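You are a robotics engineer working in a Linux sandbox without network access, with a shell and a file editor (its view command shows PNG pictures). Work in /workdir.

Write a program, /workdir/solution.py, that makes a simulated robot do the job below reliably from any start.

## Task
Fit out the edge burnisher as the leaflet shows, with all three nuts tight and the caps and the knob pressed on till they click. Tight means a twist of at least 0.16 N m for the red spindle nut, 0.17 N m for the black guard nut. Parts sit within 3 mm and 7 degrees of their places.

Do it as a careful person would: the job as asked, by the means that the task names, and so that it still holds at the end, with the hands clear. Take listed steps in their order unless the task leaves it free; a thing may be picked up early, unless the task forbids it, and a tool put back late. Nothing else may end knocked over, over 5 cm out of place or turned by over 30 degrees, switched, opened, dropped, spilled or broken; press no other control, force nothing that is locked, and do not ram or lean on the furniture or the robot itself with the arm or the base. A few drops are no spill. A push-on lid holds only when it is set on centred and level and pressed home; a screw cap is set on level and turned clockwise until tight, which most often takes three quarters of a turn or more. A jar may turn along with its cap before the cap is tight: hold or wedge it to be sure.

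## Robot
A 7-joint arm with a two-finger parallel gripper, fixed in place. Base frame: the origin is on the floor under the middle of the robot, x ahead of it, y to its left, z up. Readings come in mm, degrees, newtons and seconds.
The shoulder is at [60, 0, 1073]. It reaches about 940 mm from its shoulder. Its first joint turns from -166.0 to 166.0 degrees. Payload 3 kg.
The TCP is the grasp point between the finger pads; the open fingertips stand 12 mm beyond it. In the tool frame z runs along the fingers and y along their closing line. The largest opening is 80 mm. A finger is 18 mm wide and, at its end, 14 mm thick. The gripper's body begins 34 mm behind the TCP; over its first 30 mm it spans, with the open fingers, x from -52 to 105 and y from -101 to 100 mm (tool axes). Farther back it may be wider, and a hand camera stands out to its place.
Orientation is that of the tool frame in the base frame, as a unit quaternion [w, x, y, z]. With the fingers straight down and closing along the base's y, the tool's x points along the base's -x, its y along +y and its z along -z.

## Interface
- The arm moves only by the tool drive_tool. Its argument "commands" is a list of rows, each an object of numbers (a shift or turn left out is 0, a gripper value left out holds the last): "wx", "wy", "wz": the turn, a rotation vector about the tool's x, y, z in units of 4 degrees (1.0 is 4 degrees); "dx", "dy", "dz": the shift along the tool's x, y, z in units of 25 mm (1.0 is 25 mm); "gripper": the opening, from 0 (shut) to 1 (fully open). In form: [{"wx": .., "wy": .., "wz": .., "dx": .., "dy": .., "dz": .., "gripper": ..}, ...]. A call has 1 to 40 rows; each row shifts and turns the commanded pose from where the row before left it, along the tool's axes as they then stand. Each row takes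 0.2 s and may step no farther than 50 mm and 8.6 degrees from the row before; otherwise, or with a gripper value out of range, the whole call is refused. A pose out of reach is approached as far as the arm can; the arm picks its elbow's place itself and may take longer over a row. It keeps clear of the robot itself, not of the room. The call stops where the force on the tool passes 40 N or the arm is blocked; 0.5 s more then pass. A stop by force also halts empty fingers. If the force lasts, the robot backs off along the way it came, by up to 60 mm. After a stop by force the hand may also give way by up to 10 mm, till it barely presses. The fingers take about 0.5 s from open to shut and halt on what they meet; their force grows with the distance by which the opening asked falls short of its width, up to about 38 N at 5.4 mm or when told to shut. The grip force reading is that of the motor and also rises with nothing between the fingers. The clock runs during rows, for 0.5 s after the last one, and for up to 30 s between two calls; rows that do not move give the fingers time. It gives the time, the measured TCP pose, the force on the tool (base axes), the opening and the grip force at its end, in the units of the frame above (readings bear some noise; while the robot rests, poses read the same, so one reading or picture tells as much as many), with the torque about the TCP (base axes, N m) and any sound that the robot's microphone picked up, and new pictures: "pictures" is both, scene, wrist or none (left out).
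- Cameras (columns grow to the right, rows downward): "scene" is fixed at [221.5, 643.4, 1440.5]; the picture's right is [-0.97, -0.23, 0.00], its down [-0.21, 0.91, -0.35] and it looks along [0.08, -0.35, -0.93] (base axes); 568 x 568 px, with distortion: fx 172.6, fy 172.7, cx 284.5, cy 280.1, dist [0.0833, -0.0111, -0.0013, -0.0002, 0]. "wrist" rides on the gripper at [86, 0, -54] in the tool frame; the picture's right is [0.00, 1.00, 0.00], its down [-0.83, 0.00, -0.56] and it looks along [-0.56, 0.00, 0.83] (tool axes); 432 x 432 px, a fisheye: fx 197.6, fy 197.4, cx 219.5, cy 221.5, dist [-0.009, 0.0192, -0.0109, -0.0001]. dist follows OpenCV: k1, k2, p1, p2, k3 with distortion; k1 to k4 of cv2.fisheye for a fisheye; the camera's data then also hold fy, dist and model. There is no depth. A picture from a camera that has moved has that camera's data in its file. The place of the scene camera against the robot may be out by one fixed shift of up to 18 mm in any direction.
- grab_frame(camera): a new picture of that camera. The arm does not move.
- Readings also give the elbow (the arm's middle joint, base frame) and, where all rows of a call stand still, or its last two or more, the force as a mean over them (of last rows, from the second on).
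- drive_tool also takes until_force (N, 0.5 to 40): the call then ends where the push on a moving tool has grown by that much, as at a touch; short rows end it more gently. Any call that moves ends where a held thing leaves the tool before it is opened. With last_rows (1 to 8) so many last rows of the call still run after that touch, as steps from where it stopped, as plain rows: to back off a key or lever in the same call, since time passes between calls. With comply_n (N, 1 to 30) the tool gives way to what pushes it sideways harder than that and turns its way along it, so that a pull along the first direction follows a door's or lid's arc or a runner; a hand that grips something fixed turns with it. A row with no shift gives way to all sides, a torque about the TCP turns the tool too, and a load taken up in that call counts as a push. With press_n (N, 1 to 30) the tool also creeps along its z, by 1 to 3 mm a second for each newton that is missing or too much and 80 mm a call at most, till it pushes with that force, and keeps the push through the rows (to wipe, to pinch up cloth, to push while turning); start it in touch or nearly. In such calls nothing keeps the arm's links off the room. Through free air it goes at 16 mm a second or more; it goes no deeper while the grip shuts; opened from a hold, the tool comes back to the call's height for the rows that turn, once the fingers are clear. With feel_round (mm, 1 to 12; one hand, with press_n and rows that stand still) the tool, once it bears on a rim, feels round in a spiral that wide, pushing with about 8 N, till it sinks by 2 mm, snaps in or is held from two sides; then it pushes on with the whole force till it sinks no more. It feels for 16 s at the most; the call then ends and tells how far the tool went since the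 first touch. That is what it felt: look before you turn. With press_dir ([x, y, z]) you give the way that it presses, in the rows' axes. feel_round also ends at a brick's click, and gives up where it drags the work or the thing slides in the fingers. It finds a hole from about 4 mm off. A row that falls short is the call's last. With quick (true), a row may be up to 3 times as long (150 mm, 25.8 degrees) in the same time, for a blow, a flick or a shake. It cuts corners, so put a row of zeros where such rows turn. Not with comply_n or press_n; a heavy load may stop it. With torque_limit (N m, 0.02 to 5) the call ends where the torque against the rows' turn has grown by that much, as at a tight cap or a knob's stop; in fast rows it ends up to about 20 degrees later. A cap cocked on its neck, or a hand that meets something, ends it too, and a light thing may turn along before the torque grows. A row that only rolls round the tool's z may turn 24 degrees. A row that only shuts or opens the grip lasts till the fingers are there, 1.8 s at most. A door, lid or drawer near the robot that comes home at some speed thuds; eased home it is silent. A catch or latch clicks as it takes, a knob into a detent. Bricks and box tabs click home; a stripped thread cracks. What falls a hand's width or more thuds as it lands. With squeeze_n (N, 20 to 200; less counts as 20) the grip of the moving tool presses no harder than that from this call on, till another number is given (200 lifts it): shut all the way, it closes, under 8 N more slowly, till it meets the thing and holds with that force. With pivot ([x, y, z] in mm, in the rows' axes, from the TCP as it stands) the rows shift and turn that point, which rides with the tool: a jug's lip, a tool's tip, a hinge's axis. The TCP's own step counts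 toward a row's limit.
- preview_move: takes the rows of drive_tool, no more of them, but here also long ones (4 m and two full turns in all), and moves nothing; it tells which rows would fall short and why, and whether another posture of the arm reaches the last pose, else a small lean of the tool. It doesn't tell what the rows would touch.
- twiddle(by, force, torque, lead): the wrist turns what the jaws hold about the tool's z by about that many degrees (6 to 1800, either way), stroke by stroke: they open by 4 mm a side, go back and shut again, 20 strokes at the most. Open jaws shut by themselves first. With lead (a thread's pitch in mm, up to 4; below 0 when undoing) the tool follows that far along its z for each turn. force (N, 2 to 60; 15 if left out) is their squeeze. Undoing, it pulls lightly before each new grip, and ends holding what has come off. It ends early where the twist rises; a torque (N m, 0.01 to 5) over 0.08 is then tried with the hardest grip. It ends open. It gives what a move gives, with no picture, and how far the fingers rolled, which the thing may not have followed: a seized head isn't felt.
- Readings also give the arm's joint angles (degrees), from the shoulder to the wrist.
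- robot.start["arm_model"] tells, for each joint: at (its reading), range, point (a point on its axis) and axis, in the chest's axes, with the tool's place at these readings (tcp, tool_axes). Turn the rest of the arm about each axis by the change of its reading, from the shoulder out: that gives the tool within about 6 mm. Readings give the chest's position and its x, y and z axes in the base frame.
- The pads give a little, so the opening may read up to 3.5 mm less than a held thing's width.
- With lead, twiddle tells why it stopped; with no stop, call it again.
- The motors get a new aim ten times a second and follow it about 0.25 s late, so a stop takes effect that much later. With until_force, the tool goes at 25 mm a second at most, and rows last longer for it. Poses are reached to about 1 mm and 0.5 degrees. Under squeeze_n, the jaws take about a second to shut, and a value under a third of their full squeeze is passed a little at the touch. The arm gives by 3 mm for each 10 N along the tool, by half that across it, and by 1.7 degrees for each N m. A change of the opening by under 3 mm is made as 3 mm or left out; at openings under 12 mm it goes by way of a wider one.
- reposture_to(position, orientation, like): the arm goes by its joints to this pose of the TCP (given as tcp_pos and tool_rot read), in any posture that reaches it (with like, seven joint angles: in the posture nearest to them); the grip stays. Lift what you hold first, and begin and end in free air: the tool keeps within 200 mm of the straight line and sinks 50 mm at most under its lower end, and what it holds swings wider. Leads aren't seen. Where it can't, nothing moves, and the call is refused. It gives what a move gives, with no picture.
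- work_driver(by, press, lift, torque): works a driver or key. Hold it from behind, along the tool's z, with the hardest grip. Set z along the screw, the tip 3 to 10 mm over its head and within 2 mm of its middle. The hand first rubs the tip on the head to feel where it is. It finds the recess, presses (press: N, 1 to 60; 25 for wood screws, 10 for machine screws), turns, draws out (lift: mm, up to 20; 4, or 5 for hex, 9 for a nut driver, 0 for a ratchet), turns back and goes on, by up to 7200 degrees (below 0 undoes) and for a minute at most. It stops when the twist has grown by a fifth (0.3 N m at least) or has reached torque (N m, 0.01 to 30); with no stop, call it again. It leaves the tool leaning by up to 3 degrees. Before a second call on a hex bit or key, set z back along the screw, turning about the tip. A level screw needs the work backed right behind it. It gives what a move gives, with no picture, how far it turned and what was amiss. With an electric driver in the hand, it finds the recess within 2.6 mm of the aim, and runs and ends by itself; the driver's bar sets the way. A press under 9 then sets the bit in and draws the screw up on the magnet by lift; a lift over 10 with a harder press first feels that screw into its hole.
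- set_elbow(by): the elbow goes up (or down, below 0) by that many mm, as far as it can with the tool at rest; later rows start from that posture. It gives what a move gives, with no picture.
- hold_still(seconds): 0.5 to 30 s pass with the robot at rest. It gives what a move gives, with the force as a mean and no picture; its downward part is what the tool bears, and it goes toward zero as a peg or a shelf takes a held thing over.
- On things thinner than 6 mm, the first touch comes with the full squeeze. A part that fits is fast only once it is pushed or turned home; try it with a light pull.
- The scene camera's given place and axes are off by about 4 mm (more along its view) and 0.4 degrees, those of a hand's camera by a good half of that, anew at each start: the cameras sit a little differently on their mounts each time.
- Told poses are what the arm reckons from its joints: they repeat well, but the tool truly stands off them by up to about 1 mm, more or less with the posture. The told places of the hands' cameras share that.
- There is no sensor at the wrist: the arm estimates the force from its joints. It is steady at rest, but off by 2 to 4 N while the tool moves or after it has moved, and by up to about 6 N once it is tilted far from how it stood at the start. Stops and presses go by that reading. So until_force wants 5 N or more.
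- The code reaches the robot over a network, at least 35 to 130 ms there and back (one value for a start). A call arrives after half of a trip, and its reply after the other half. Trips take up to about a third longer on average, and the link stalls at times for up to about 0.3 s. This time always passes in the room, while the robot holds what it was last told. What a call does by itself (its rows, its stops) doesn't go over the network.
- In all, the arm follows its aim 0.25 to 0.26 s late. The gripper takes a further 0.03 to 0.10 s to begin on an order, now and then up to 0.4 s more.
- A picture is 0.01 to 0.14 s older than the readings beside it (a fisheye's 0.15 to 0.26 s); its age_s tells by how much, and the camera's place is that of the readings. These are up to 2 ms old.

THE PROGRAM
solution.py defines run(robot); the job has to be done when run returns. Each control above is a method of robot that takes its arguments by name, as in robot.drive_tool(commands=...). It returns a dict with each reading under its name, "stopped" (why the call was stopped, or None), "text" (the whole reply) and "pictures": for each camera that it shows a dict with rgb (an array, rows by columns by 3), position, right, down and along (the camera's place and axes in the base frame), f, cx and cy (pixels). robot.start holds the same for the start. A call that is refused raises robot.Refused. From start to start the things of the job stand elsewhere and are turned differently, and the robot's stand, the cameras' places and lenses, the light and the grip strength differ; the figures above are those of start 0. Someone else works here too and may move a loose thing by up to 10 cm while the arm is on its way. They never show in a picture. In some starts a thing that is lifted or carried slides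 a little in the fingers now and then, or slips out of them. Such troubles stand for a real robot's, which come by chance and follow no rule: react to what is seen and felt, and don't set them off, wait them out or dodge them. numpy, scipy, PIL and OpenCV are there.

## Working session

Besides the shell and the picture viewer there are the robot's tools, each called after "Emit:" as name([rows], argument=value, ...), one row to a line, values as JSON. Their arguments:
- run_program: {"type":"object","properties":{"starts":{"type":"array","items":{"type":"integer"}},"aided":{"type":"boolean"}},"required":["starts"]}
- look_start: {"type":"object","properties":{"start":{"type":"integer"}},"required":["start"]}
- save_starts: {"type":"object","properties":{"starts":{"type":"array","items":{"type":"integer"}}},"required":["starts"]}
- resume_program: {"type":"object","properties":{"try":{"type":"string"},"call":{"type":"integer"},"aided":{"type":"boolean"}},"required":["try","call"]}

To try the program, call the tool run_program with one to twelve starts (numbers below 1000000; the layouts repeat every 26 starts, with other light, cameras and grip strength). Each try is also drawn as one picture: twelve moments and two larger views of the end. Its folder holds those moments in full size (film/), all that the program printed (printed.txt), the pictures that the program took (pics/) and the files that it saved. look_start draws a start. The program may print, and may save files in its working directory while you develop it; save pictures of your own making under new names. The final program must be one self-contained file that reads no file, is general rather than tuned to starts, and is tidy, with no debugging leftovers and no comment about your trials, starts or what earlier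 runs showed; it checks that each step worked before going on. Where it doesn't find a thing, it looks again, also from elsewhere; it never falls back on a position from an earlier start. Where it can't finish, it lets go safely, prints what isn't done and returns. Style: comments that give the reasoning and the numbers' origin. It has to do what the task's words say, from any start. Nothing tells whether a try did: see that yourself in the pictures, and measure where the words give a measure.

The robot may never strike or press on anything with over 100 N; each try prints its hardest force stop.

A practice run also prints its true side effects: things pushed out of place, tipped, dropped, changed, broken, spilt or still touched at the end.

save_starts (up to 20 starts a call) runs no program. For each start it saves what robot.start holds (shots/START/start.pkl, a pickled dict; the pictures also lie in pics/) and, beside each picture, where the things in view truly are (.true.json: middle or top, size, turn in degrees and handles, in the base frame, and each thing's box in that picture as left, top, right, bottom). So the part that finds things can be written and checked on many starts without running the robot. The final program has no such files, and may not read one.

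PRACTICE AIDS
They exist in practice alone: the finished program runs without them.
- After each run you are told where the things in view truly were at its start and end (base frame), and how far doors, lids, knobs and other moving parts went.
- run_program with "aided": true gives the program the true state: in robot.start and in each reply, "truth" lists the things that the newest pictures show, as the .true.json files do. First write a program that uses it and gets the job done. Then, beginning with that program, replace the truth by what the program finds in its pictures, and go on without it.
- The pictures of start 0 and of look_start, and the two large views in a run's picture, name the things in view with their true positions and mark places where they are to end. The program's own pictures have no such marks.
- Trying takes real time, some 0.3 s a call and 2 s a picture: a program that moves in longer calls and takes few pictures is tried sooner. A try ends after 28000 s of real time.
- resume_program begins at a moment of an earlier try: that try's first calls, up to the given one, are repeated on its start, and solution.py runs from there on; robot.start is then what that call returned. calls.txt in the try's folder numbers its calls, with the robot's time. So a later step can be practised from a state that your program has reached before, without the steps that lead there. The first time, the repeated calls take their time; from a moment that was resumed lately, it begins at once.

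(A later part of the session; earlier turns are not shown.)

Emit:
run_program(starts=[0,6,9,11,12,14,15,16,17,18], aided=true)

```text
start 0: the program ran to its end; ended at 466 s after 267 calls; force stops 0; side effects: eb pan is still touched; picture: runs/027_start0/film.png
truly, at the start (base frame, mm): steel drive collar middle [521.0, 209.0, 745.0], turned -31.0 degrees; white felt wheel middle [315.0, 477.0, 748.0], turned 31.0 degrees; brass wheel spacer middle [150.0, 783.0, 745.0], turned -28.0 degrees; dark wide-groove wheel middle [400.0, 409.0, 751.0], turned 95.0 degrees; pale three-groove wheel middle [213.0, 500.0, 751.0], turned -117.0 degrees; black top flange middle [380.0, 313.0, 744.0], turned 64.0 degrees; grey dust pan middle [442.0, 687.0, 757.0], turned -47.0 degrees; yellow guard middle [776.0, 376.0, 786.0], turned -41.0 degrees; steel guide axle middle [867.0, 169.0, 773.0], turned -64.0 degrees; white guide spool middle [634.0, 589.0, 756.0], turned -153.0 degrees; steel guide axle middle [642.0, 18.0, 773.0], turned -50.0 degrees; white guide spool middle [595.0, 252.0, 756.0], turned -173.0 degrees; brass wax socket middle [708.0, 20.0, 758.0], turned 76.0 degrees; orange wax stick middle [672.0, 188.0, 766.0], turned 105.0 degrees; red spindle nut middle [300.0, 573.0, 747.0], turned 13.0 degrees; black guard nut middle [864.0, 77.0, 747.0], turned -113.0 degrees
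truly, at the end (base frame, mm): steel drive collar middle [521.0, 209.0, 745.0], turned -31.0 degrees; white felt wheel middle [315.0, 477.0, 748.0], turned 31.0 degrees; brass wheel spacer middle [150.0, 783.0, 745.0], turned -28.0 degrees; dark wide-groove wheel middle [150.0, 590.0, 751.0], turned 4.0 degrees; pale three-groove wheel middle [213.0, 500.0, 751.0], turned -117.0 degrees; grey dust pan middle [439.0, 684.0, 757.0], turned -49.0 degrees; yellow guard middle [776.0, 376.0, 786.0], turned -41.0 degrees; steel guide axle middle [867.0, 169.0, 773.0], turned -64.0 degrees; white guide spool middle [234.0, 644.0, 756.0], turned 123.0 degrees; steel guide axle middle [642.0, 18.0, 773.0], turned -50.0 degrees; white guide spool middle [595.0, 252.0, 756.0], turned -173.0 degrees; brass wax socket middle [708.0, 20.0, 758.0], turned 76.0 degrees; orange wax stick middle [672.0, 188.0, 766.0], turned 105.0 degrees; red spindle nut middle [300.0, 573.0, 747.0], turned 13.0 degrees; black guard nut middle [864.0, 77.0, 747.0], turned -113.0 degrees; black guard nut middle [840.0, 210.0, 747.0], turned -20.0 degrees
gave up dust pan

start 6: the program ran to its end; ended at 1846 s after 921 calls; force stops 2, the hardest at 71 N; side effects: none; picture: runs/027_start6/film.png
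truly, at the start (base frame, mm): steel drive collar middle [99.0, 670.0, 745.0], turned -86.0 degrees; white felt wheel middle [-29.0, 820.0, 748.0], turned 83.0 degrees; brass wheel spacer middle [226.0, 662.0, 745.0], turned -144.0 degrees; dark wide-groove wheel middle [83.0, 510.0, 751.0], turned -134.0 degrees; pale three-groove wheel middle [267.0, 793.0, 751.0], turned 17.0 degrees; black top flange middle [191.0, 483.0, 744.0], turned -96.0 degrees; grey dust pan middle [173.0, 851.0, 757.0], turned -33.0 degrees; yellow guard middle [474.0, 604.0, 786.0], turned -51.0 degrees; steel guide axle middle [417.0, 265.0, 773.0], turned 79.0 degrees; white guide spool middle [244.0, 411.0, 756.0], turned 24.0 degrees; steel guide axle middle [713.0, 514.0, 773.0], turned -33.0 degrees; white guide spool middle [496.0, 137.0, 756.0], turned -41.0 degrees; brass wax socket middle [401.0, 155.0, 758.0], turned 85.0 degrees; orange wax stick middle [649.0, 357.0, 766.0], turned 174.0 degrees; red spindle nut middle [295.0, 715.0, 747.0], turned 12.0 degrees; blue axle cap middle [579.0, -1.0, 746.0], turned -176.0 degrees
truly, at the end (base frame, mm): white felt wheel middle [355.0, 497.0, 818.0], turned -70.0 degrees; dark wide-groove wheel middle [356.0, 497.0, 847.0], turned -164.0 degrees; pale three-groove wheel middle [356.0, 497.0, 869.0], turned -103.0 degrees; black top flange middle [356.0, 497.0, 884.0], turned 164.0 degrees; grey dust pan middle [322.0, 465.0, 765.0], turned -45.0 degrees; yellow guard middle [391.0, 533.0, 846.0], turned -45.0 degrees; white guide spool middle [270.0, 517.0, 824.0], turned 91.0 degrees; white guide spool middle [375.0, 411.0, 824.0], turned 27.0 degrees; brass wax socket middle [266.0, 583.0, 798.0], turned 136.0 degrees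; orange wax stick middle [265.0, 583.0, 810.0], turned -145.0 degrees; red spindle nut middle [356.0, 497.0, 897.0], turned -14.0 degrees; blue axle cap middle [376.0, 411.0, 847.0], turned -126.0 degrees; black guard nut middle [343.0, 581.0, 811.0], turned -91.0 degrees; blue axle cap middle [269.0, 517.0, 847.0], turned -48.0 degrees; black guard nut middle [439.0, 484.0, 811.0], turned 98.0 degrees; grey speed knob middle [441.0, 407.0, 809.0], turned -114.0 degrees

start 9: the program ran to its end; ended at 784 s after 406 calls; force stops 0; side effects: none; picture: runs/027_start9/film.png
truly, at the start (base frame, mm): steel drive collar middle [394.0, 513.0, 745.0], turned -89.0 degrees; white felt wheel middle [159.0, 605.0, 748.0], turned 149.0 degrees; brass wheel spacer middle [303.0, 368.0, 745.0], turned -59.0 degrees; dark wide-groove wheel middle [313.0, 466.0, 751.0], turned -38.0 degrees; pale three-groove wheel middle [209.0, 433.0, 751.0], turned -38.0 degrees; black top flange middle [216.0, 519.0, 744.0], turned -93.0 degrees; grey dust pan middle [553.0, 573.0, 757.0], turned 112.0 degrees; yellow guard middle [939.0, 93.0, 786.0], turned 49.0 degrees; steel guide axle middle [490.0, 282.0, 773.0], turned 158.0 degrees; white guide spool middle [857.0, -28.0, 756.0], turned -89.0 degrees; steel guide axle middle [809.0, 61.0, 773.0], turned -2.0 degrees; white guide spool middle [770.0, 354.0, 756.0], turned 121.0 degrees; brass wax socket middle [618.0, 114.0, 758.0], turned 72.0 degrees; orange wax stick middle [838.0, 92.0, 766.0], turned 8.0 degrees; red spindle nut middle [359.0, 610.0, 747.0], turned -9.0 degrees; black guard nut middle [799.0, 245.0, 747.0], turned 161.0 degrees
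truly, at the end (base frame, mm): steel drive collar middle [568.0, 356.0, 805.0], turned -3.0 degrees; white felt wheel middle [568.0, 356.0, 818.0], turned 117.0 degrees; brass wheel spacer middle [568.0, 356.0, 831.0], turned -109.0 degrees; dark wide-groove wheel middle [568.0, 355.0, 847.0], turned -59.0 degrees; pale three-groove wheel middle [568.0, 356.0, 869.0], turned -68.0 degrees; grey dust pan middle [534.0, 323.0, 765.0], turned -45.0 degrees; yellow guard middle [939.0, 93.0, 786.0], turned 49.0 degrees; steel guide axle middle [383.0, 342.0, 773.0], turned -163.0 degrees; white guide spool middle [857.0, -28.0, 756.0], turned -89.0 degrees; steel guide axle middle [809.0, 61.0, 773.0], turned -2.0 degrees; white guide spool middle [770.0, 354.0, 756.0], turned 121.0 degrees; brass wax socket middle [618.0, 114.0, 758.0], turned 72.0 degrees; orange wax stick middle [838.0, 92.0, 766.0], turned 8.0 degrees; blue axle cap middle [542.0, 213.0, 746.0], turned 165.0 degrees; black guard nut middle [694.0, 228.0, 747.0], turned -49.0 degrees; blue axle cap middle [913.0, -53.0, 746.0], turned -63.0 degrees
gave up guard

start 11: the program ran to its end; ended at 1773 s after 859 calls; force stops 0; side effects: eb knob is still touched; picture: runs/027_start11/film.png
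truly, at the start (base frame, mm): steel drive collar middle [361.0, 367.0, 745.0], turned -8.0 degrees; white felt wheel middle [152.0, 605.0, 748.0], turned 73.0 degrees; brass wheel spacer middle [303.0, 402.0, 745.0], turned 87.0 degrees; dark wide-groove wheel middle [452.0, 686.0, 751.0], turned 174.0 degrees; pale three-groove wheel middle [111.0, 792.0, 751.0], turned -112.0 degrees; black top flange middle [561.0, 541.0, 744.0], turned 45.0 degrees; grey dust pan middle [315.0, 615.0, 757.0], turned 156.0 degrees; yellow guard middle [510.0, 211.0, 786.0], turned -49.0 degrees; steel guide axle middle [616.0, 41.0, 773.0], turned -110.0 degrees; white guide spool middle [435.0, 315.0, 756.0], turned 165.0 degrees; steel guide axle middle [619.0, 221.0, 773.0], turned -53.0 degrees; white guide spool middle [693.0, 389.0, 756.0], turned -155.0 degrees; brass wax socket middle [745.0, 168.0, 758.0], turned -175.0 degrees; orange wax stick middle [805.0, 112.0, 766.0], turned -122.0 degrees; red spindle nut middle [218.0, 557.0, 747.0], turned -59.0 degrees; blue axle cap middle [461.0, 157.0, 746.0], turned 178.0 degrees
truly, at the end (base frame, mm): white felt wheel middle [497.0, 427.0, 818.0], turned 32.0 degrees; dark wide-groove wheel middle [497.0, 426.0, 847.0], turned 57.0 degrees; pale three-groove wheel middle [497.0, 426.0, 869.0], turned 93.0 degrees; black top flange middle [497.0, 427.0, 884.0], turned -94.0 degrees; grey dust pan middle [464.0, 394.0, 765.0], turned -45.0 degrees; yellow guard middle [532.0, 463.0, 846.0], turned -45.0 degrees; white guide spool middle [517.0, 340.0, 824.0], turned -117.0 degrees; white guide spool middle [411.0, 446.0, 824.0], turned 145.0 degrees; brass wax socket middle [745.0, 168.0, 758.0], turned -175.0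 degrees; orange wax stick middle [805.0, 112.0, 766.0], turned -122.0 degrees; red spindle nut middle [497.0, 426.0, 897.0], turned -83.0 degrees; blue axle cap middle [517.0, 340.0, 847.0], turned -162.0 degrees; black guard nut middle [484.0, 510.0, 811.0], turned 78.0 degrees; blue axle cap middle [411.0, 446.0, 847.0], turned -95.0 degrees; black guard nut middle [581.0, 414.0, 811.0], turned 121.0 degrees; grey speed knob middle [635.0, 343.0, 962.0], turned -106.0 degrees
gave up speed knob

start 12: the program ran to its end; ended at 1663 s after 852 calls; force stops 0; side effects: none; picture: runs/027_start12/film.png
truly, at the start (base frame, mm): steel drive collar middle [581.0, 297.0, 745.0], turned -147.0 degrees; white felt wheel middle [578.0, 148.0, 748.0], turned 92.0 degrees; brass wheel spacer middle [509.0, 281.0, 745.0], turned 136.0 degrees; dark wide-groove wheel middle [747.0, 162.0, 751.0], turned 84.0 degrees; pale three-groove wheel middle [661.0, 394.0, 751.0], turned -59.0 degrees; black top flange middle [542.0, 219.0, 744.0], turned 140.0 degrees; grey dust pan middle [771.0, 253.0, 757.0], turned 93.0 degrees; yellow guard middle [607.0, -512.0, 786.0], turned -23.0 degrees; steel guide axle middle [774.0, -297.0, 773.0], turned -92.0 degrees; white guide spool middle [487.0, -155.0, 756.0], turned -7.0 degrees; steel guide axle middle [514.0, -388.0, 773.0], turned -64.0 degrees; white guide spool middle [746.0, -236.0, 756.0], turned 33.0 degrees; brass wax socket middle [565.0, -54.0, 758.0], turned -8.0 degrees; orange wax stick middle [640.0, -251.0, 766.0], turned 160.0 degrees; red spindle nut middle [819.0, 28.0, 747.0], turned -57.0 degrees; blue axle cap middle [595.0, -185.0, 746.0], turned -44.0 degrees
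truly, at the end (base frame, mm): white felt wheel middle [703.0, -50.0, 818.0], turned 43.0 degrees; dark wide-groove wheel middle [703.0, -50.0, 847.0], turned 63.0 degrees; pale three-groove wheel middle [703.0, -50.0, 869.0], turned -99.0 degrees; black top flange middle [703.0, -50.0, 884.0], turned 111.0 degrees; grey dust pan middle [656.0, -49.0, 765.0], turned -90.0 degrees; yellow guard middle [753.0, -50.0, 846.0], turned -90.0 degrees; white guide spool middle [656.0, -125.0, 824.0], turned 54.0 degrees; white guide spool middle [657.0, 25.0, 824.0], turned -169.0 degrees; brass wax socket middle [700.0, 74.0, 798.0], turned 11.0 degrees; orange wax stick middle [699.0, 74.0, 810.0], turned 170.0 degrees; red spindle nut middle [703.0, -50.0, 897.0], turned -2.0 degrees; blue axle cap middle [656.0, -125.0, 847.0], turned -13.0 degrees; black guard nut middle [753.0, -118.0, 811.0], turned 20.0 degrees; blue axle cap middle [656.0, 25.0, 847.0], turned -24.0 degrees; black guard nut middle [753.0, 18.0, 811.0], turned -152.0 degrees; grey speed knob middle [700.0, -174.0, 809.0], turned -93.0 degrees

start 14: the program ran to its end; ended at 1856 s after 938 calls; force stops 1, the hardest at 40 N; side effects: none; picture: runs/027_start14/film.png
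truly, at the start (base frame, mm): steel drive collar middle [350.0, 266.0, 745.0], turned 180.0 degrees; white felt wheel middle [422.0, 483.0, 748.0], turned -167.0 degrees; brass wheel spacer middle [540.0, 627.0, 745.0], turned 150.0 degrees; dark wide-groove wheel middle [407.0, 398.0, 751.0], turned 88.0 degrees; pale three-groove wheel middle [393.0, 601.0, 751.0], turned 10.0 degrees; black top flange middle [599.0, 586.0, 744.0], turned 30.0 degrees; grey dust pan middle [414.0, 781.0, 757.0], turned -119.0 degrees; yellow guard middle [659.0, -104.0, 786.0], turned 57.0 degrees; steel guide axle middle [666.0, 233.0, 773.0], turned 114.0 degrees; white guide spool middle [467.0, -28.0, 756.0], turned 18.0 degrees; steel guide axle middle [382.0, 199.0, 773.0], turned 154.0 degrees; white guide spool middle [531.0, -61.0, 756.0], turned 138.0 degrees; brass wax socket middle [685.0, 113.0, 758.0], turned -85.0 degrees; orange wax stick middle [417.0, -61.0, 766.0], turned 29.0 degrees; red spindle nut middle [409.0, 317.0, 747.0], turned -159.0 degrees; blue axle cap middle [598.0, 62.0, 746.0], turned -25.0 degrees
truly, at the end (base frame, mm): white felt wheel middle [553.0, 350.0, 818.0], turned 136.0 degrees; dark wide-groove wheel middle [553.0, 350.0, 847.0], turned 155.0 degrees; pale three-groove wheel middle [553.0, 350.0, 869.0], turned -23.0 degrees; black top flange middle [553.0, 350.0, 884.0], turned -120.0 degrees; grey dust pan middle [506.0, 350.0, 765.0], turned -90.0 degrees; yellow guard middle [604.0, 350.0, 846.0], turned -90.0 degrees; white guide spool middle [505.0, 275.0, 824.0], turned 69.0 degrees; white guide spool middle [506.0, 425.0, 824.0], turned -173.0 degrees; brass wax socket middle [550.0, 474.0, 798.0], turned -77.0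 degrees; orange wax stick middle [549.0, 475.0, 810.0], turned 58.0 degrees; red spindle nut middle [553.0, 350.0, 897.0], turned -97.0 degrees; blue axle cap middle [506.0, 425.0, 847.0], turned 53.0 degrees; black guard nut middle [603.0, 418.0, 811.0], turned 40.0 degrees; blue axle cap middle [506.0, 275.0, 847.0], turned 20.0 degrees; black guard nut middle [603.0, 282.0, 811.0], turned -104.0 degrees; grey speed knob middle [550.0, 226.0, 809.0], turned -109.0 degrees

start 15: the program ran to its end; ended at 1822 s after 930 calls; force stops 0; side effects: none; picture: runs/027_start15/film.png
truly, at the start (base frame, mm): steel drive collar middle [169.0, 448.0, 745.0], turned 41.0 degrees; white felt wheel middle [414.0, 656.0, 748.0], turned 74.0 degrees; brass wheel spacer middle [364.0, 746.0, 745.0], turned 22.0 degrees; dark wide-groove wheel middle [111.0, 536.0, 751.0], turned 60.0 degrees; pale three-groove wheel middle [285.0, 792.0, 751.0], turned 167.0 degrees; black top flange middle [361.0, 260.0, 744.0], turned -31.0 degrees; grey dust pan middle [217.0, 691.0, 757.0], turned -45.0 degrees; yellow guard middle [824.0, 430.0, 786.0], turned -48.0 degrees; steel guide axle middle [733.0, 264.0, 773.0], turned -27.0 degrees; white guide spool middle [309.0, 288.0, 756.0], turned -92.0 degrees; steel guide axle middle [661.0, 303.0, 773.0], turned 33.0 degrees; white guide spool middle [513.0, 524.0, 756.0], turned 120.0 degrees; brass wax socket middle [609.0, 11.0, 758.0], turned -79.0 degrees; orange wax stick middle [677.0, 371.0, 766.0], turned 87.0 degrees; red spindle nut middle [244.0, 499.0, 747.0], turned -104.0 degrees; blue axle cap middle [482.0, 122.0, 746.0], turned -161.0 degrees
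truly, at the end (base frame, mm): white felt wheel middle [427.0, 426.0, 818.0], turned 137.0 degrees; dark wide-groove wheel middle [426.0, 427.0, 847.0], turned 21.0 degrees; pale three-groove wheel middle [426.0, 427.0, 869.0], turned -174.0 degrees; black top flange middle [427.0, 427.0, 884.0], turned -11.0 degrees; grey dust pan middle [393.0, 394.0, 765.0], turned -45.0 degrees; yellow guard middle [462.0, 462.0, 846.0], turned -45.0 degrees; white guide spool middle [446.0, 341.0, 824.0], turned 19.0 degrees; white guide spool middle [341.0, 446.0, 824.0], turned -120.0 degrees; brass wax socket middle [337.0, 512.0, 798.0], turned -22.0 degrees; orange wax stick middle [336.0, 512.0, 810.0], turned 117.0 degrees; red spindle nut middle [426.0, 426.0, 897.0], turned -131.0 degrees; blue axle cap middle [446.0, 340.0, 847.0], turned -140.0 degrees; black guard nut middle [510.0, 414.0, 811.0], turned 177.0 degrees; blue axle cap middle [340.0, 446.0, 847.0], turned -172.0 degrees; black guard nut middle [414.0, 510.0, 811.0], turned 54.0 degrees; grey speed knob middle [512.0, 337.0, 809.0], turned 16.0 degrees

start 16: the program ran to its end; ended at 1887 s after 1001 calls; force stops 0; side effects: none; picture: runs/027_start16/film.png
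truly, at the start (base frame, mm): steel drive collar middle [223.0, 520.0, 745.0], turned -106.0 degrees; white felt wheel middle [4.0, 632.0, 748.0], turned -178.0 degrees; brass wheel spacer middle [308.0, 413.0, 745.0], turned 63.0 degrees; dark wide-groove wheel middle [106.0, 766.0, 751.0], turned -32.0 degrees; pale three-groove wheel middle [113.0, 654.0, 751.0], turned -166.0 degrees; black top flange middle [473.0, 635.0, 744.0], turned -76.0 degrees; grey dust pan middle [307.0, 764.0, 757.0], turned -139.0 degrees; yellow guard middle [767.0, 357.0, 786.0], turned -48.0 degrees; steel guide axle middle [609.0, 24.0, 773.0], turned 62.0 degrees; white guide spool middle [537.0, 610.0, 756.0], turned 116.0 degrees; steel guide axle middle [601.0, 540.0, 773.0], turned -66.0 degrees; white guide spool middle [683.0, 464.0, 756.0], turned -60.0 degrees; brass wax socket middle [587.0, 412.0, 758.0], turned 179.0 degrees; orange wax stick middle [437.0, 236.0, 766.0], turned -55.0 degrees; red spindle nut middle [416.0, 716.0, 747.0], turned 139.0 degrees; blue axle cap middle [588.0, 217.0, 746.0], turned 15.0 degrees
truly, at the end (base frame, mm): white felt wheel middle [391.0, 532.0, 818.0], turned 134.0 degrees; dark wide-groove wheel middle [391.0, 533.0, 847.0], turned -60.0 degrees; pale three-groove wheel middle [391.0, 532.0, 869.0], turned 163.0 degrees; black top flange middle [391.0, 532.0, 884.0], turned -176.0 degrees; grey dust pan middle [358.0, 500.0, 765.0], turned -45.0 degrees; yellow guard middle [427.0, 568.0, 846.0], turned -45.0 degrees; white guide spool middle [411.0, 446.0, 824.0], turned 170.0 degrees; white guide spool middle [305.0, 553.0, 824.0], turned -138.0 degrees; brass wax socket middle [301.0, 619.0, 798.0], turned -116.0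 degrees; orange wax stick middle [301.0, 619.0, 810.0], turned -9.0 degrees; red spindle nut middle [391.0, 532.0, 897.0], turned 42.0 degrees; blue axle cap middle [305.0, 552.0, 847.0], turned 76.0 degrees; black guard nut middle [474.0, 520.0, 811.0], turned -73.0 degrees; blue axle cap middle [411.0, 446.0, 847.0], turned 40.0 degrees; black guard nut middle [378.0, 616.0, 811.0], turned 124.0 degrees; grey speed knob middle [477.0, 443.0, 809.0], turned -145.0 degrees

start 17: the program ran to its end; ended at 1697 s after 874 calls; force stops 0; side effects: none; picture: runs/027_start17/film.png
truly, at the start (base frame, mm): steel drive collar middle [400.0, 313.0, 745.0], turned -54.0 degrees; white felt wheel middle [505.0, 614.0, 748.0], turned 118.0 degrees; brass wheel spacer middle [272.0, 385.0, 745.0], turned 29.0 degrees; dark wide-groove wheel middle [121.0, 577.0, 751.0], turned 18.0 degrees; pale three-groove wheel middle [361.0, 379.0, 751.0], turned -18.0 degrees; black top flange middle [667.0, 490.0, 744.0], turned -175.0 degrees; grey dust pan middle [342.0, 728.0, 757.0], turned -107.0 degrees; yellow guard middle [708.0, 380.0, 786.0], turned -107.0 degrees; steel guide axle middle [638.0, 448.0, 773.0], turned -123.0 degrees; white guide spool middle [941.0, 85.0, 756.0], turned 96.0 degrees; steel guide axle middle [801.0, 242.0, 773.0], turned 174.0 degrees; white guide spool middle [456.0, 220.0, 756.0], turned -74.0 degrees; brass wax socket middle [311.0, 314.0, 758.0], turned -77.0 degrees; orange wax stick middle [764.0, 287.0, 766.0], turned 114.0 degrees; red spindle nut middle [263.0, 465.0, 747.0], turned 97.0 degrees; black guard nut middle [766.0, 85.0, 747.0], turned 79.0 degrees
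truly, at the end (base frame, mm): white felt wheel middle [497.0, 426.0, 818.0], turned 111.0 degrees; dark wide-groove wheel middle [497.0, 427.0, 847.0], turned -23.0 degrees; pale three-groove wheel middle [497.0, 426.0, 869.0], turned -137.0 degrees; black top flange middle [497.0, 426.0, 884.0], turned -175.0 degrees; grey dust pan middle [464.0, 394.0, 765.0], turned -45.0 degrees; yellow guard middle [533.0, 462.0, 846.0], turned -45.0 degrees; white guide spool middle [410.0, 446.0, 824.0], turned 31.0 degrees; white guide spool middle [517.0, 340.0, 824.0], turned -13.0 degrees; brass wax socket middle [407.0, 512.0, 798.0], turned -68.0 degrees; orange wax stick middle [408.0, 512.0, 810.0], turned 154.0 degrees; red spindle nut middle [497.0, 426.0, 897.0], turned 54.0 degrees; blue axle cap middle [517.0, 340.0, 847.0], turned 78.0 degrees; black guard nut middle [484.0, 510.0, 811.0], turned 113.0 degrees; blue axle cap middle [411.0, 446.0, 847.0], turned -83.0 degrees; black guard nut middle [581.0, 414.0, 811.0], turned 89.0 degrees; grey speed knob middle [583.0, 337.0, 809.0], turned 105.0 degrees

start 18: the program ran to its end; ended at 1634 s after 855 calls; force stops 0; side effects: none; picture: runs/027_start18/film.png
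truly, at the start (base frame, mm): steel drive collar middle [242.0, 455.0, 745.0], turned 67.0 degrees; white felt wheel middle [50.0, 571.0, 748.0], turned -113.0 degrees; brass wheel spacer middle [292.0, 337.0, 745.0], turned 71.0 degrees; dark wide-groove wheel middle [346.0, 606.0, 751.0], turned -60.0 degrees; pale three-groove wheel middle [133.0, 487.0, 751.0], turned 98.0 degrees; black top flange middle [369.0, 195.0, 744.0], turned 53.0 degrees; grey dust pan middle [209.0, 657.0, 757.0], turned -154.0 degrees; yellow guard middle [544.0, 98.0, 786.0], turned 154.0 degrees; steel guide axle middle [481.0, 217.0, 773.0], turned -177.0 degrees; white guide spool middle [484.0, 539.0, 756.0], turned 126.0 degrees; steel guide axle middle [750.0, -42.0, 773.0], turned 169.0 degrees; white guide spool middle [300.0, 275.0, 756.0], turned -164.0 degrees; brass wax socket middle [665.0, 403.0, 758.0], turned -16.0 degrees; orange wax stick middle [763.0, 168.0, 766.0], turned 172.0 degrees; red spindle nut middle [466.0, 590.0, 747.0], turned 32.0 degrees; blue axle cap middle [819.0, 76.0, 746.0], turned 2.0 degrees
truly, at the end (base frame, mm): white felt wheel middle [462.0, 391.0, 818.0], turned -154.0 degrees; dark wide-groove wheel middle [462.0, 391.0, 847.0], turned -45.0 degrees; pale three-groove wheel middle [462.0, 391.0, 869.0], turned 58.0 degrees; black top flange middle [462.0, 391.0, 884.0], turned 63.0 degrees; grey dust pan middle [429.0, 358.0, 765.0], turned -45.0 degrees; yellow guard middle [497.0, 426.0, 846.0], turned -45.0 degrees; white guide spool middle [375.0, 411.0, 824.0], turned -174.0 degrees; white guide spool middle [481.0, 305.0, 824.0], turned -123.0 degrees; brass wax socket middle [372.0, 477.0, 798.0], turned 25.0 degrees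; orange wax stick middle [372.0, 476.0, 810.0], turned -132.0 degrees; red spindle nut middle [462.0, 391.0, 897.0], turned -125.0 degrees; blue axle cap middle [375.0, 411.0, 847.0], turned 55.0 degrees; black guard nut middle [449.0, 474.0, 811.0], turned -106.0 degrees; blue axle cap middle [481.0, 305.0, 847.0], turned -132.0 degrees; black guard nut middle [545.0, 378.0, 811.0], turned -22.0 degrees; grey speed knob middle [547.0, 301.0, 809.0], turned 83.0 degrees
```

```bash
cd /workdir; for s in 0 6 9 11 12 14 15 16 17 18; do echo "=== $s"; grep -E "TROUBLE|STOPPED|SLID|NEW|resurvey|felt |Traceback|thud" runs/027_start$s/log.txt | grep -v "felt wheel" | cut -c1-260; done
```

```text
=== 0
117 c65  NEW white guide spool [234 643 945] [26 25 32] tcp [634 589 793]
122 c66  NEW white guide spool [234 644 781] [26 25 32] tcp [234 643 958]
148 c81  NEW dark wide-groove wheel [150 590 751] [54 54 22] tcp [399 407 780]
148 c81  STOPPED drive_tool stopped in row 16: the held thing left the tool; the commanded pose is now the measured one
148 c81  heard: thud
152 c81  TROUBLE dust pan: a move ended early: stopped in row 16: the held thing left the tool; the commanded pose is now the measured on at [133.8 601.5 839.5] [-235.23 12.53] [91.2 33 -6.9 106.4 -5.5 50.5 -35.9]
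196 c115  resurvey 
252 c141  TROUBLE dust pan: the fingers did not close on the dust pan at [414.4 660.45 764] [-227.05 0.01] [57.2 60.6 6.7 70 -7.7 49.5 -67.5]
294 c173  resurvey 
320 c181  TROUBLE dust pan: the hand met something over the dust pan at [421.64 666.17 780.4] [-226.93 0.02] [59.9 60.8 2.3 66.6 -2.5 52.7 -70.5]
366 c215  resurvey 
394 c225  TROUBLE dust pan: the fingers did not close on the dust pan at [412.64 659.41 764] [-227.99 0.01] [52.4 61.1 13.6 70.5 -15.7 50 -62.4]
438 c257  resurvey 
466 c267  TROUBLE dust pan: the fingers did not close on the dust pan at [411.07 658.44 764] [-228.53 -0.07] [56.4 60.3 7.8 70.9 -8.6 49.5 -65.6]
=== 6
117 c63  NEW white guide spool [28 594 826] [26 25 32] tcp [243 412 791]
175 c95  NEW grey dust pan [265 406 947] [80 103 34] tcp [147 813 790]
179 c96  NEW grey dust pan [264 407 776] [80 103 34] tcp [233 374 955]
190 c105  NEW grey dust pan [311 453 767] [80 103 34] tcp [233 374 774]
223 c126  NEW steel drive collar [355 498 940] [36 36 10] tcp [98 670 778]
293 c172  NEW brass wheel spacer [355 497 942] [24 23 10] tcp [224 662 781]
329 c197  NEW dark wide-groove wheel [356 497 946] [54 54 22] tcp [82 510 779]
366 c221  NEW pale three-groove wheel [356 497 947] [46 46 22] tcp [268 792 781]
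406 c246  NEW black top flange [357 496 942] [32 32 9] tcp [191 482 778]
438 c267  NEW red spindle nut [356 497 944] [30 30 15] tcp [294 715 779]
611 c291  STOPPED twiddle the twist at the wrist rose to the torque asked for
645 c305  NEW yellow guard [390 533 982] [170 30 92] tcp [469 601 845]
647 c306  NEW yellow guard [391 532 876] [170 30 92] tcp [386 530 1016]
1055 c488  TROUBLE guard nut: the guard nut does not come tight at [438.57 485.35 846.57] [-79.91 29.99] [28 29.4 24.2 121.9 45.3 16.9 85.4]
1526 c702  NEW steel guide axle [374 410 861] [18 18 67] tcp [417 264 814]
1560 c727  NEW steel guide axle [271 517 964] [18 18 67] tcp [711 514 818]
1564 c728  NEW steel guide axle [270 518 845] [18 18 67] tcp [270 517 983]
1596 c752  STOPPED drive_tool stopped in row 1: the force on the tool passed its limit at 71 N (the readings are from after the stop); the commanded pose is now the measured one
1598 c754  NEW white guide spool [375 412 891] [26 25 32] tcp [496 136 792]
1633 c778  NEW white guide spool [269 516 890] [26 25 32] tcp [27 594 794]
1673 c805  NEW blue axle cap [375 410 880] [16 16 13] tcp [579 1 779]
1754 c860  STOPPED drive_tool stopped in row 3: the force on the tool passed its limit at 59 N (the readings are from after the stop); the commanded pose is now the measured one
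1792 c887  NEW brass wax socket [266 584 948] [28 28 36] tcp [400 156 796]
1796 c888  NEW brass wax socket [266 583 828] [28 28 36] tcp [266 584 961]
1828 c912  NEW orange wax stick [265 583 944] [21 21 52] tcp [648 358 811]
=== 9
106 c63  NEW steel guide axle [383 341 858] [18 18 67] tcp [489 281 814]
134 c79  NEW grey dust pan [477 265 946] [80 103 34] tcp [593 590 790]
140 c80  NEW grey dust pan [477 264 776] [80 103 34] tcp [446 234 955]
180 c108  STOPPED drive_tool stopped in row 6: the held thing left the tool; the commanded pose is now the measured one
180 c108  heard: thud
182 c108  TROUBLE drive collar: a move ended early: stopped in row 6: the held thing left the tool; the commanded pose is now the measured one at [392.7 512.9 950.4] [-15.06 0.24] [68 19 -11.7 112.2 5.2 49.3 68.5]
226 c142  resurvey 
254 c154  NEW steel drive collar [569 356 941] [36 36 10] tcp [394 512 779]
326 c203  NEW brass wheel spacer [569 356 942] [24 23 10] tcp [302 367 779]
359 c225  NEW dark wide-groove wheel [568 355 946] [54 54 22] tcp [312 466 778]
389 c244  NEW pale three-groove wheel [568 356 947] [46 46 22] tcp [207 433 779]
418 c261  TROUBLE top flange: the fingers did not close on the top flange at [215.75 518.7 753.5] [-245.19 -0.03] [74.2 33.4 -0.8 126.4 1.3 20.2 -42.4]
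463 c295  resurvey 
487 c307  NEW black top flange [569 356 939] [32 32 9] tcp [269 466 778]
522 c332  NEW red spindle nut [569 357 942] [30 30 15] tcp [359 609 779]
635 c350  STOPPED twiddle the twist at the wrist rose to the torque asked for
705 c358  TROUBLE guard: a move ended early: out of reach at [757.6 -38.9 879.3] [-56.52 44.91] [-14.4 76.2 5.9 26 26.1 110 47.2]
709 c361  TROUBLE guard: a move ended early: out of reach at [755.7 -38.9 944.7] [-56.69 44.76] [-15.3 73.3 9 22.4 24.8 115.5 51]
712 c364  TROUBLE guard: a move ended early: out of reach at [753.4 -38.1 974.4] [-56.58 44.87] [-16.3 69 11.4 26.3 23.1 115.7 52]
714 c366  TROUBLE guard: a move ended early: out of reach at [750.8 -37.5 988.9] [-56.69 44.76] [-24 66.8 33.9 33.4 5 112.4 56.3]
761 c400  resurvey 
784 c406  TROUBLE guard: a move ended early: out of reach at [757.7 -38.5 879.5] [-56.57 44.84] [-14.7 75.7 7.3 26.9 24.7 109.5 47.5]
=== 11
119 c71  NEW white guide spool [226 440 811] [26 25 32] tcp [436 315 791]
140 c81  NEW steel drive collar [410 339 745] [36 36 10] tcp [361 367 840]
141 c82  TROUBLE dust pan: the drive collar has been moved at [360.85 367.29 806.63] [45.11 -0] [61.6 18.8 -9.5 141.5 8.8 20.2 -1]
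187 c116  resurvey 
217 c128  NEW steel drive collar [723 32 831] [36 36 10] tcp [410 339 781]
252 c146  NEW grey dust pan [406 336 886] [80 103 34] tcp [333 655 788]
262 c149  NEW grey dust pan [406 336 776] [80 103 34] tcp [375 305 916]
300 c174  NEW steel drive collar [497 428 941] [36 36 10] tcp [724 31 779]
374 c223  NEW brass wheel spacer [498 427 940] [24 23 10] tcp [303 403 779]
411 c248  NEW dark wide-groove wheel [497 426 947] [54 54 22] tcp [451 685 781]
450 c272  NEW pale three-groove wheel [497 427 948] [46 46 22] tcp [111 792 781]
491 c297  NEW black top flange [497 428 940] [32 32 9] tcp [562 541 778]
528 c321  NEW red spindle nut [497 427 942] [30 30 15] tcp [217 558 780]
655 c339  STOPPED twiddle the twist at the wrist rose to the torque asked for
728 c353  NEW yellow guard [532 462 981] [170 30 92] tcp [506 207 845]
732 c354  NEW yellow guard [531 462 875] [170 30 92] tcp [529 458 1015]
1146 c533  TROUBLE guard nut: the guard nut does not come tight at [581.26 414.63 845.85] [-80.1 29.96] [25.2 35.2 11 107.4 41.7 32.2 79.2]
1266 c595  STOPPED drive_tool stopped in row 9: it sank and bears again, or is held from two sides; the commanded pose is now the measured one
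1268 c595  felt [-0.05 -0.6 9.83]
1538 c710  NEW steel guide axle [517 341 861] [18 18 67] tcp [616 41 815]
1553 c720  STOPPED drive_tool stopped in row 10: it sank and bears again, or is held from two sides; the commanded pose is now the measured one
1556 c720  felt [0.36 0.14 -19.77]
1575 c736  NEW steel guide axle [412 447 967] [18 18 67] tcp [618 220 815]
1579 c737  NEW steel guide axle [411 447 846] [18 18 67] tcp [412 448 983]
1609 c758  NEW white guide spool [517 341 935] [26 25 32] tcp [228 439 791]
1640 c777  NEW white guide spool [410 447 949] [26 25 32] tcp [693 390 792]
1674 c799  NEW blue axle cap [516 341 880] [16 16 13] tcp [460 156 780]
1763 c851  TROUBLE speed knob: a move ended early: out of reach at [635.6 351.1 915.3] [-191.08 45.37] [69.3 54.1 -38.4 76.9 163.6 -32.7 74.4]
1765 c853  TROUBLE speed knob: a move ended early: out of reach at [635.3 349 929.8] [-191.13 45.89] [69.7 52.6 -38.7 77.6 162.7 -33.2 74.3]
1768 c855  TROUBLE speed knob: a move ended early: out of reach at [634.4 348.1 944.5] [-190.68 45.91] [69.9 50.3 -38.6 78.9 162.1 -33 73.6]
1770 c857  TROUBLE speed knob: a move ended early: out of reach at [633.3 344.3 957.6] [-190.61 46.38] [70.7 48.5 -39.3 80.4 161.3 -32.8 73.9]
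1772 c859  TROUBLE speed knob: a move ended early: out of reach at [632.1 342 970.8] [-191.2 46.9] [71.5 47.1 -40.1 81.3 160.6 -33.1 74.6]
=== 12
106 c60  NEW brass wax socket [510 -74 758] [28 28 36] tcp [566 -53 856]
109 c62  TROUBLE dust pan: the wax socket has been moved at [565.78 -53.06 833.06] [40.07 0.09] [-3.3 18.2 -2.5 135.3 1.7 26.8 -47.3]
152 c94  resurvey 
182 c106  NEW brass wax socket [541 -249 813] [28 28 36] tcp [503 -75 799]
214 c122  NEW grey dust pan [575 -50 888] [80 103 34] tcp [815 255 790]
224 c125  NEW grey dust pan [574 -50 777] [80 103 34] tcp [530 -49 914]
266 c153  NEW steel drive collar [704 -49 941] [36 36 10] tcp [581 297 779]
335 c200  NEW brass wheel spacer [702 -50 941] [24 23 10] tcp [509 282 779]
373 c225  NEW dark wide-groove wheel [703 -50 947] [54 54 22] tcp [746 162 780]
411 c250  NEW pale three-groove wheel [703 -50 946] [46 46 22] tcp [661 394 778]
450 c275  NEW black top flange [703 -50 940] [32 32 9] tcp [542 220 779]
481 c295  NEW red spindle nut [702 -50 943] [30 30 15] tcp [820 29 779]
605 c314  STOPPED twiddle the twist at the wrist rose to the torque asked for
677 c328  NEW yellow guard [753 -50 982] [170 30 92] tcp [605 -517 845]
682 c329  NEW yellow guard [753 -50 876] [170 30 92] tcp [748 -50 1016]
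1318 c633  NEW steel guide axle [656 -125 860] [18 18 67] tcp [514 -387 814]
1352 c657  NEW steel guide axle [656 25 967] [18 18 67] tcp [774 -296 816]
1356 c658  NEW steel guide axle [656 25 846] [18 18 67] tcp [656 26 984]
1387 c668  felt [0.31 -0.3 -20.19]
1407 c684  NEW white guide spool [656 -125 890] [26 25 32] tcp [487 -156 790]
1449 c711  NEW white guide spool [656 25 951] [26 25 32] tcp [747 -236 793]
1493 c738  NEW blue axle cap [655 -125 882] [16 16 13] tcp [594 -184 782]
1575 c796  STOPPED drive_tool stopped in row 10: it sank and bears again, or is held from two sides; the commanded pose is now the measured one
1581 c796  felt [0.61 -0.26 1.57]
1607 c815  NEW brass wax socket [700 75 951] [28 28 36] tcp [542 -249 799]
1611 c816  NEW brass wax socket [700 74 830] [28 28 36] tcp [700 75 967]
1641 c838  NEW orange wax stick [700 74 959] [21 21 52] tcp [640 -250 811]
1644 c839  NEW orange wax stick [700 74 854] [21 21 52] tcp [701 74 979]
=== 14
122 c69  NEW dark wide-groove wheel [469 -151 853] [54 54 22] tcp [406 398 778]
149 c83  STOPPED drive_tool stopped in row 1: the force on the tool passed its limit at 40 N (the readings are from after the stop); the commanded pose is now the measured one
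151 c85  NEW red spindle nut [548 -232 848] [30 30 15] tcp [408 316 781]
188 c103  NEW grey dust pan [762 204 902] [80 103 34] tcp [454 757 793]
196 c103  TROUBLE dust pan: a move ended early: out of reach at [719.5 230.4 914.6] [59.07 35.14] [34.2 76.6 -39.7 22.5 15.4 112.8 -43]
197 c105  NEW grey dust pan [708 -271 919] [80 103 34] tcp [718 230 929]
204 c108  NEW grey dust pan [710 -272 783] [80 103 34] tcp [662 -281 963]
234 c123  NEW grey dust pan [425 349 947] [80 103 34] tcp [754 -263 791]
243 c126  NEW grey dust pan [425 349 776] [80 103 34] tcp [379 350 982]
284 c153  NEW steel drive collar [554 351 940] [36 36 10] tcp [350 266 778]
353 c199  NEW brass wheel spacer [552 350 940] [24 23 10] tcp [539 628 780]
394 c225  NEW dark wide-groove wheel [554 350 945] [54 54 22] tcp [470 -150 778]
434 c252  NEW pale three-groove wheel [553 350 946] [46 46 22] tcp [392 601 779]
468 c273  NEW black top flange [552 350 940] [32 32 9] tcp [596 587 780]
505 c296  NEW red spindle nut [555 350 943] [30 30 15] tcp [549 -231 780]
671 c315  STOPPED twiddle the twist at the wrist rose to the torque asked for
708 c329  NEW yellow guard [604 351 980] [170 30 92] tcp [662 -106 845]
716 c332  NEW yellow guard [603 350 876] [170 30 92] tcp [598 350 1030]
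1516 c718  NEW steel guide axle [507 275 860] [18 18 67] tcp [380 199 814]
1547 c740  NEW steel guide axle [505 424 966] [18 18 67] tcp [665 233 818]
1555 c743  NEW steel guide axle [506 424 846] [18 18 67] tcp [505 425 1001]
1583 c763  NEW white guide spool [506 275 890] [26 25 32] tcp [467 -27 791]
1623 c790  NEW white guide spool [508 425 949] [26 25 32] tcp [531 -60 794]
1702 c842  NEW blue axle cap [506 425 941] [16 16 13] tcp [597 63 780]
1781 c895  NEW brass wax socket [551 473 936] [28 28 36] tcp [684 113 799]
1785 c896  NEW brass wax socket [551 474 830] [28 28 36] tcp [550 473 952]
1821 c922  NEW orange wax stick [551 473 960] [21 21 52] tcp [416 -60 811]
1827 c923  NEW orange wax stick [550 474 855] [21 21 52] tcp [549 473 980]
1840 c933  STOPPED drive_tool stopped in row 10: it sank and bears again, or is held from two sides; the commanded pose is now the measured one
1850 c933  felt [-1.78 -0.94 -15.92]
=== 15
112 c69  NEW white guide spool [425 199 797] [26 25 32] tcp [308 287 791]
172 c105  NEW grey dust pan [342 344 947] [80 103 34] tcp [186 658 788]
176 c106  NEW grey dust pan [336 335 776] [80 103 34] tcp [310 312 953]
186 c115  NEW grey dust pan [380 381 766] [80 103 34] tcp [303 302 772]
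218 c136  NEW steel drive collar [427 427 941] [36 36 10] tcp [169 447 778]
255 c160  STOPPED drive_tool stopped in row 10: it sank and bears again, or is held from two sides; the commanded pose is now the measured one
259 c160  felt [1.08 -1.05 87.54]
279 c176  NEW brass wheel spacer [426 428 941] [24 23 10] tcp [365 745 780]
310 c197  NEW dark wide-groove wheel [427 428 947] [54 54 22] tcp [111 535 780]
342 c219  NEW pale three-groove wheel [427 428 947] [46 46 22] tcp [285 789 782]
376 c244  NEW black top flange [426 428 941] [32 32 9] tcp [360 259 778]
412 c270  NEW red spindle nut [427 426 943] [30 30 15] tcp [244 498 781]
588 c291  STOPPED twiddle the twist at the wrist rose to the torque asked for
609 c293  TROUBLE guard: the hand cannot get at the guard at [426.04 425.54 934.65] [-265.7 -0.25] [41.2 12.7 8.1 124.1 -2.2 43.3 -43.6]
652 c325  resurvey 
676 c337  NEW yellow guard [722 -98 873] [170 30 92] tcp [820 424 848]
702 c353  NEW yellow guard [461 462 982] [170 30 92] tcp [716 -103 845]
707 c354  NEW yellow guard [461 462 876] [170 30 92] tcp [456 456 1017]
732 c373  NEW black guard nut [508 414 929] [25 25 15] tcp [527 161 783]
1371 c652  TROUBLE guard nut: the guard nut does not come tight at [413.12 508.31 846.35] [59.95 30.03] [46.2 47.7 13.2 79 -11 84.7 2.1]
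1523 c726  NEW steel guide axle [446 340 861] [18 18 67] tcp [661 302 814]
1549 c745  NEW steel guide axle [339 446 966] [18 18 67] tcp [733 262 815]
1553 c746  NEW steel guide axle [339 446 846] [18 18 67] tcp [339 445 983]
1583 c769  NEW white guide spool [446 341 891] [26 25 32] tcp [424 198 791]
1619 c794  NEW white guide spool [340 446 949] [26 25 32] tcp [513 523 792]
1665 c823  NEW blue axle cap [446 342 883] [16 16 13] tcp [481 121 780]
1771 c897  NEW brass wax socket [335 511 951] [28 28 36] tcp [608 10 799]
1778 c900  NEW brass wax socket [336 513 831] [28 28 36] tcp [336 512 986]
1806 c921  NEW orange wax stick [335 512 945] [21 21 52] tcp [677 370 812]
1810 c922  NEW orange wax stick [335 512 855] [21 21 52] tcp [336 510 966]
=== 16
117 c67  NEW brass wheel spacer [134 560 846] [24 23 10] tcp [306 413 779]
144 c83  NEW grey dust pan [742 6 886] [80 103 34] tcp [289 733 790]
150 c84  NEW grey dust pan [742 6 781] [80 103 34] tcp [724 -24 895]
179 c101  NEW grey dust pan [299 440 856] [80 103 34] tcp [713 40 788]
186 c104  NEW grey dust pan [300 442 776] [80 103 34] tcp [267 410 885]
201 c114  TROUBLE dust pan: the pan does not go in at [267.62 410.4 772.3] [44.8 -0.08] [61.3 23 1.4 143.2 -2.2 13.7 20.3]
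202 c116  NEW grey dust pan [739 4 855] [80 103 34] tcp [267 410 787]
281 c163  NEW steel drive collar [391 533 940] [36 36 10] tcp [222 520 780]
354 c213  NEW brass wheel spacer [390 533 940] [24 23 10] tcp [132 558 780]
389 c238  NEW dark wide-groove wheel [390 532 945] [54 54 22] tcp [106 766 779]
418 c257  NEW pale three-groove wheel [392 534 946] [46 46 22] tcp [112 654 779]
454 c282  NEW black top flange [391 531 941] [32 32 9] tcp [472 635 778]
490 c305  NEW red spindle nut [390 532 944] [30 30 15] tcp [415 714 782]
609 c324  STOPPED twiddle the twist at the wrist rose to the torque asked for
683 c338  NEW yellow guard [427 569 982] [170 30 92] tcp [762 354 845]
687 c339  NEW yellow guard [427 569 877] [170 30 92] tcp [423 566 1016]
1406 c693  NEW steel guide axle [410 446 860] [18 18 67] tcp [607 24 814]
1421 c704  STOPPED drive_tool stopped in row 10: it sank and bears again, or is held from two sides; the commanded pose is now the measured one
1425 c704  felt [0.69 0.96 -18.51]
1442 c720  STOPPED drive_tool stopped in row 4: the held thing left the tool; the commanded pose is now the measured one
1442 c720  heard: thud
1444 c720  TROUBLE guide axle: a move ended early: stopped in row 4: the held thing left the tool; the commanded pose is now the measured one at [599.5 538.6 964.8] [74.89 0] [43.7 46.6 2 64.1 -1.6 69.4 -29.3]
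1485 c752  resurvey 
1507 c764  NEW steel guide axle [305 552 966] [18 18 67] tcp [600 542 815]
1512 c765  NEW steel guide axle [304 552 847] [18 18 67] tcp [304 552 983]
1545 c789  NEW white guide spool [409 448 935] [26 25 32] tcp [536 610 791]
1556 c797  STOPPED drive_tool stopped in row 10: it sank and bears again, or is held from two sides; the commanded pose is now the measured one
1568 c797  felt [0.2 -0.7 11.45]
1586 c813  NEW white guide spool [306 552 951] [26 25 32] tcp [681 463 791]
1652 c856  NEW blue axle cap [305 552 942] [16 16 13] tcp [586 216 780]
1688 c869  felt [4.15 4.09 42.96]
1725 c895  STOPPED drive_tool stopped in row 10: it sank and bears again, or is held from two sides; the commanded pose is now the measured one
1729 c895  felt [1.8 0.49 3.26]
1754 c913  NEW brass wax socket [301 619 950] [28 28 36] tcp [585 412 798]
1758 c914  NEW brass wax socket [300 619 830] [28 28 36] tcp [301 618 966]
1789 c937  STOPPED drive_tool stopped in row 3: the held thing left the tool; the commanded pose is now the measured one
1791 c937  TROUBLE wax stick: a move ended early: stopped in row 3: the held thing left the tool; the commanded pose is now the measured one at [435.4 235.2 811.9] [74.79 -0.16] [42 14.5 -8.6 147.7 7.2 18 -48.1]
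1802 c943  TROUBLE wax stick: the wax stick has slipped at [430.63 234.46 804] [-44.91 -0.23] [33.8 15.3 -1.3 148.1 -0.2 16.6 77.6]
1845 c975  resurvey 
1864 c987  NEW orange wax stick [302 619 960] [21 21 52] tcp [435 236 812]
1868 c988  NEW orange wax stick [302 618 855] [21 21 52] tcp [302 619 981]
=== 17
120 c69  NEW pale three-groove wheel [270 566 836] [46 46 22] tcp [363 378 780]
150 c87  NEW steel drive collar [666 115 830] [36 36 10] tcp [402 312 778]
180 c103  STOPPED drive_tool stopped in row 4: the held thing left the tool; the commanded pose is now the measured one
182 c103  TROUBLE dust pan: a move ended early: stopped in row 4: the held thing left the tool; the commanded pose is now the measured one at [302.1 740.1 947] [-17.49 0] [77.9 52.8 -10.8 56.5 9.1 71.4 85.9]
226 c137  resurvey 
259 c149  NEW grey dust pan [404 334 945] [80 103 34] tcp [312 739 788]
263 c150  NEW grey dust pan [404 336 775] [80 103 34] tcp [374 303 952]
304 c178  NEW steel drive collar [498 427 942] [36 36 10] tcp [666 113 778]
372 c226  NEW brass wheel spacer [497 426 941] [24 23 10] tcp [273 385 779]
411 c253  NEW dark wide-groove wheel [496 428 946] [54 54 22] tcp [123 577 779]
446 c276  NEW pale three-groove wheel [497 426 946] [46 46 22] tcp [271 567 779]
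474 c295  NEW black top flange [497 427 941] [32 32 9] tcp [668 490 778]
508 c320  NEW red spindle nut [498 426 943] [30 30 15] tcp [264 464 780]
638 c344  STOPPED twiddle the twist at the wrist rose to the torque asked for
703 c358  NEW yellow guard [532 463 982] [170 30 92] tcp [705 379 845]
706 c359  NEW yellow guard [532 463 877] [170 30 92] tcp [531 458 1016]
1378 c662  NEW black guard nut [484 510 811] [25 25 15] tcp [639 445 855]
1388 c671  NEW steel guide axle [517 340 907] [18 18 67] tcp [640 446 816]
1426 c698  NEW steel guide axle [410 447 966] [18 18 67] tcp [802 241 817]
1430 c699  NEW steel guide axle [410 446 845] [18 18 67] tcp [412 446 984]
1456 c718  NEW white guide spool [518 340 890] [26 25 32] tcp [457 220 790]
1492 c740  NEW white guide spool [413 445 948] [26 25 32] tcp [940 82 794]
1503 c743  NEW white guide spool [411 447 874] [26 25 32] tcp [413 445 1020]
1536 c764  NEW blue axle cap [517 341 881] [16 16 13] tcp [573 120 780]
1640 c835  NEW brass wax socket [407 512 890] [28 28 36] tcp [313 312 799]
1675 c860  NEW orange wax stick [408 513 960] [21 21 52] tcp [765 285 812]
1679 c861  NEW orange wax stick [407 513 855] [21 21 52] tcp [410 512 980]
=== 18
108 c61  NEW white guide spool [701 64 841] [26 25 32] tcp [300 275 791]
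172 c99  NEW grey dust pan [379 308 947] [80 103 34] tcp [190 696 791]
179 c102  NEW grey dust pan [370 299 777] [80 103 34] tcp [349 278 975]
218 c128  NEW steel drive collar [462 391 942] [36 36 10] tcp [243 454 779]
276 c167  TROUBLE spacer: the spacer has been moved at [291.57 336.55 806.72] [75 -0.03] [66.6 12 -9.4 153.8 7.7 14.4 -25.1]
320 c201  resurvey 
345 c213  NEW brass wheel spacer [462 392 941] [24 23 10] tcp [237 326 779]
374 c233  NEW dark wide-groove wheel [461 391 947] [54 54 22] tcp [346 604 780]
407 c255  NEW pale three-groove wheel [461 392 946] [46 46 22] tcp [134 486 778]
437 c275  NEW black top flange [462 393 940] [32 32 9] tcp [368 194 779]
473 c300  NEW red spindle nut [461 390 943] [30 30 15] tcp [466 589 779]
654 c325  STOPPED twiddle the twist at the wrist rose to the torque asked for
681 c339  NEW yellow guard [497 426 982] [170 30 92] tcp [546 104 844]
689 c342  NEW yellow guard [497 426 877] [170 30 92] tcp [493 422 1038]
1354 c663  NEW steel guide axle [376 410 964] [18 18 67] tcp [748 -42 814]
1359 c664  NEW steel guide axle [376 411 845] [18 18 67] tcp [376 411 980]
1390 c687  NEW white guide spool [482 305 890] [26 25 32] tcp [700 64 792]
1425 c712  NEW white guide spool [375 411 921] [26 25 32] tcp [484 538 793]
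1499 c764  NEW blue axle cap [375 410 942] [16 16 13] tcp [817 77 779]
1574 c816  NEW brass wax socket [370 477 934] [28 28 36] tcp [664 403 799]
1578 c817  NEW brass wax socket [372 477 829] [28 28 36] tcp [371 477 950]
1612 c841  NEW orange wax stick [372 478 955] [21 21 52] tcp [762 168 811]
1616 c842  NEW orange wax stick [372 477 850] [21 21 52] tcp [372 478 980]
1618 c843 p106 check 0.36 SLID moved [0.1 0.38 -4.58 0 -0.04 -0.06] w 19.70 ERR [0.5 -0.1 -0.7]
```

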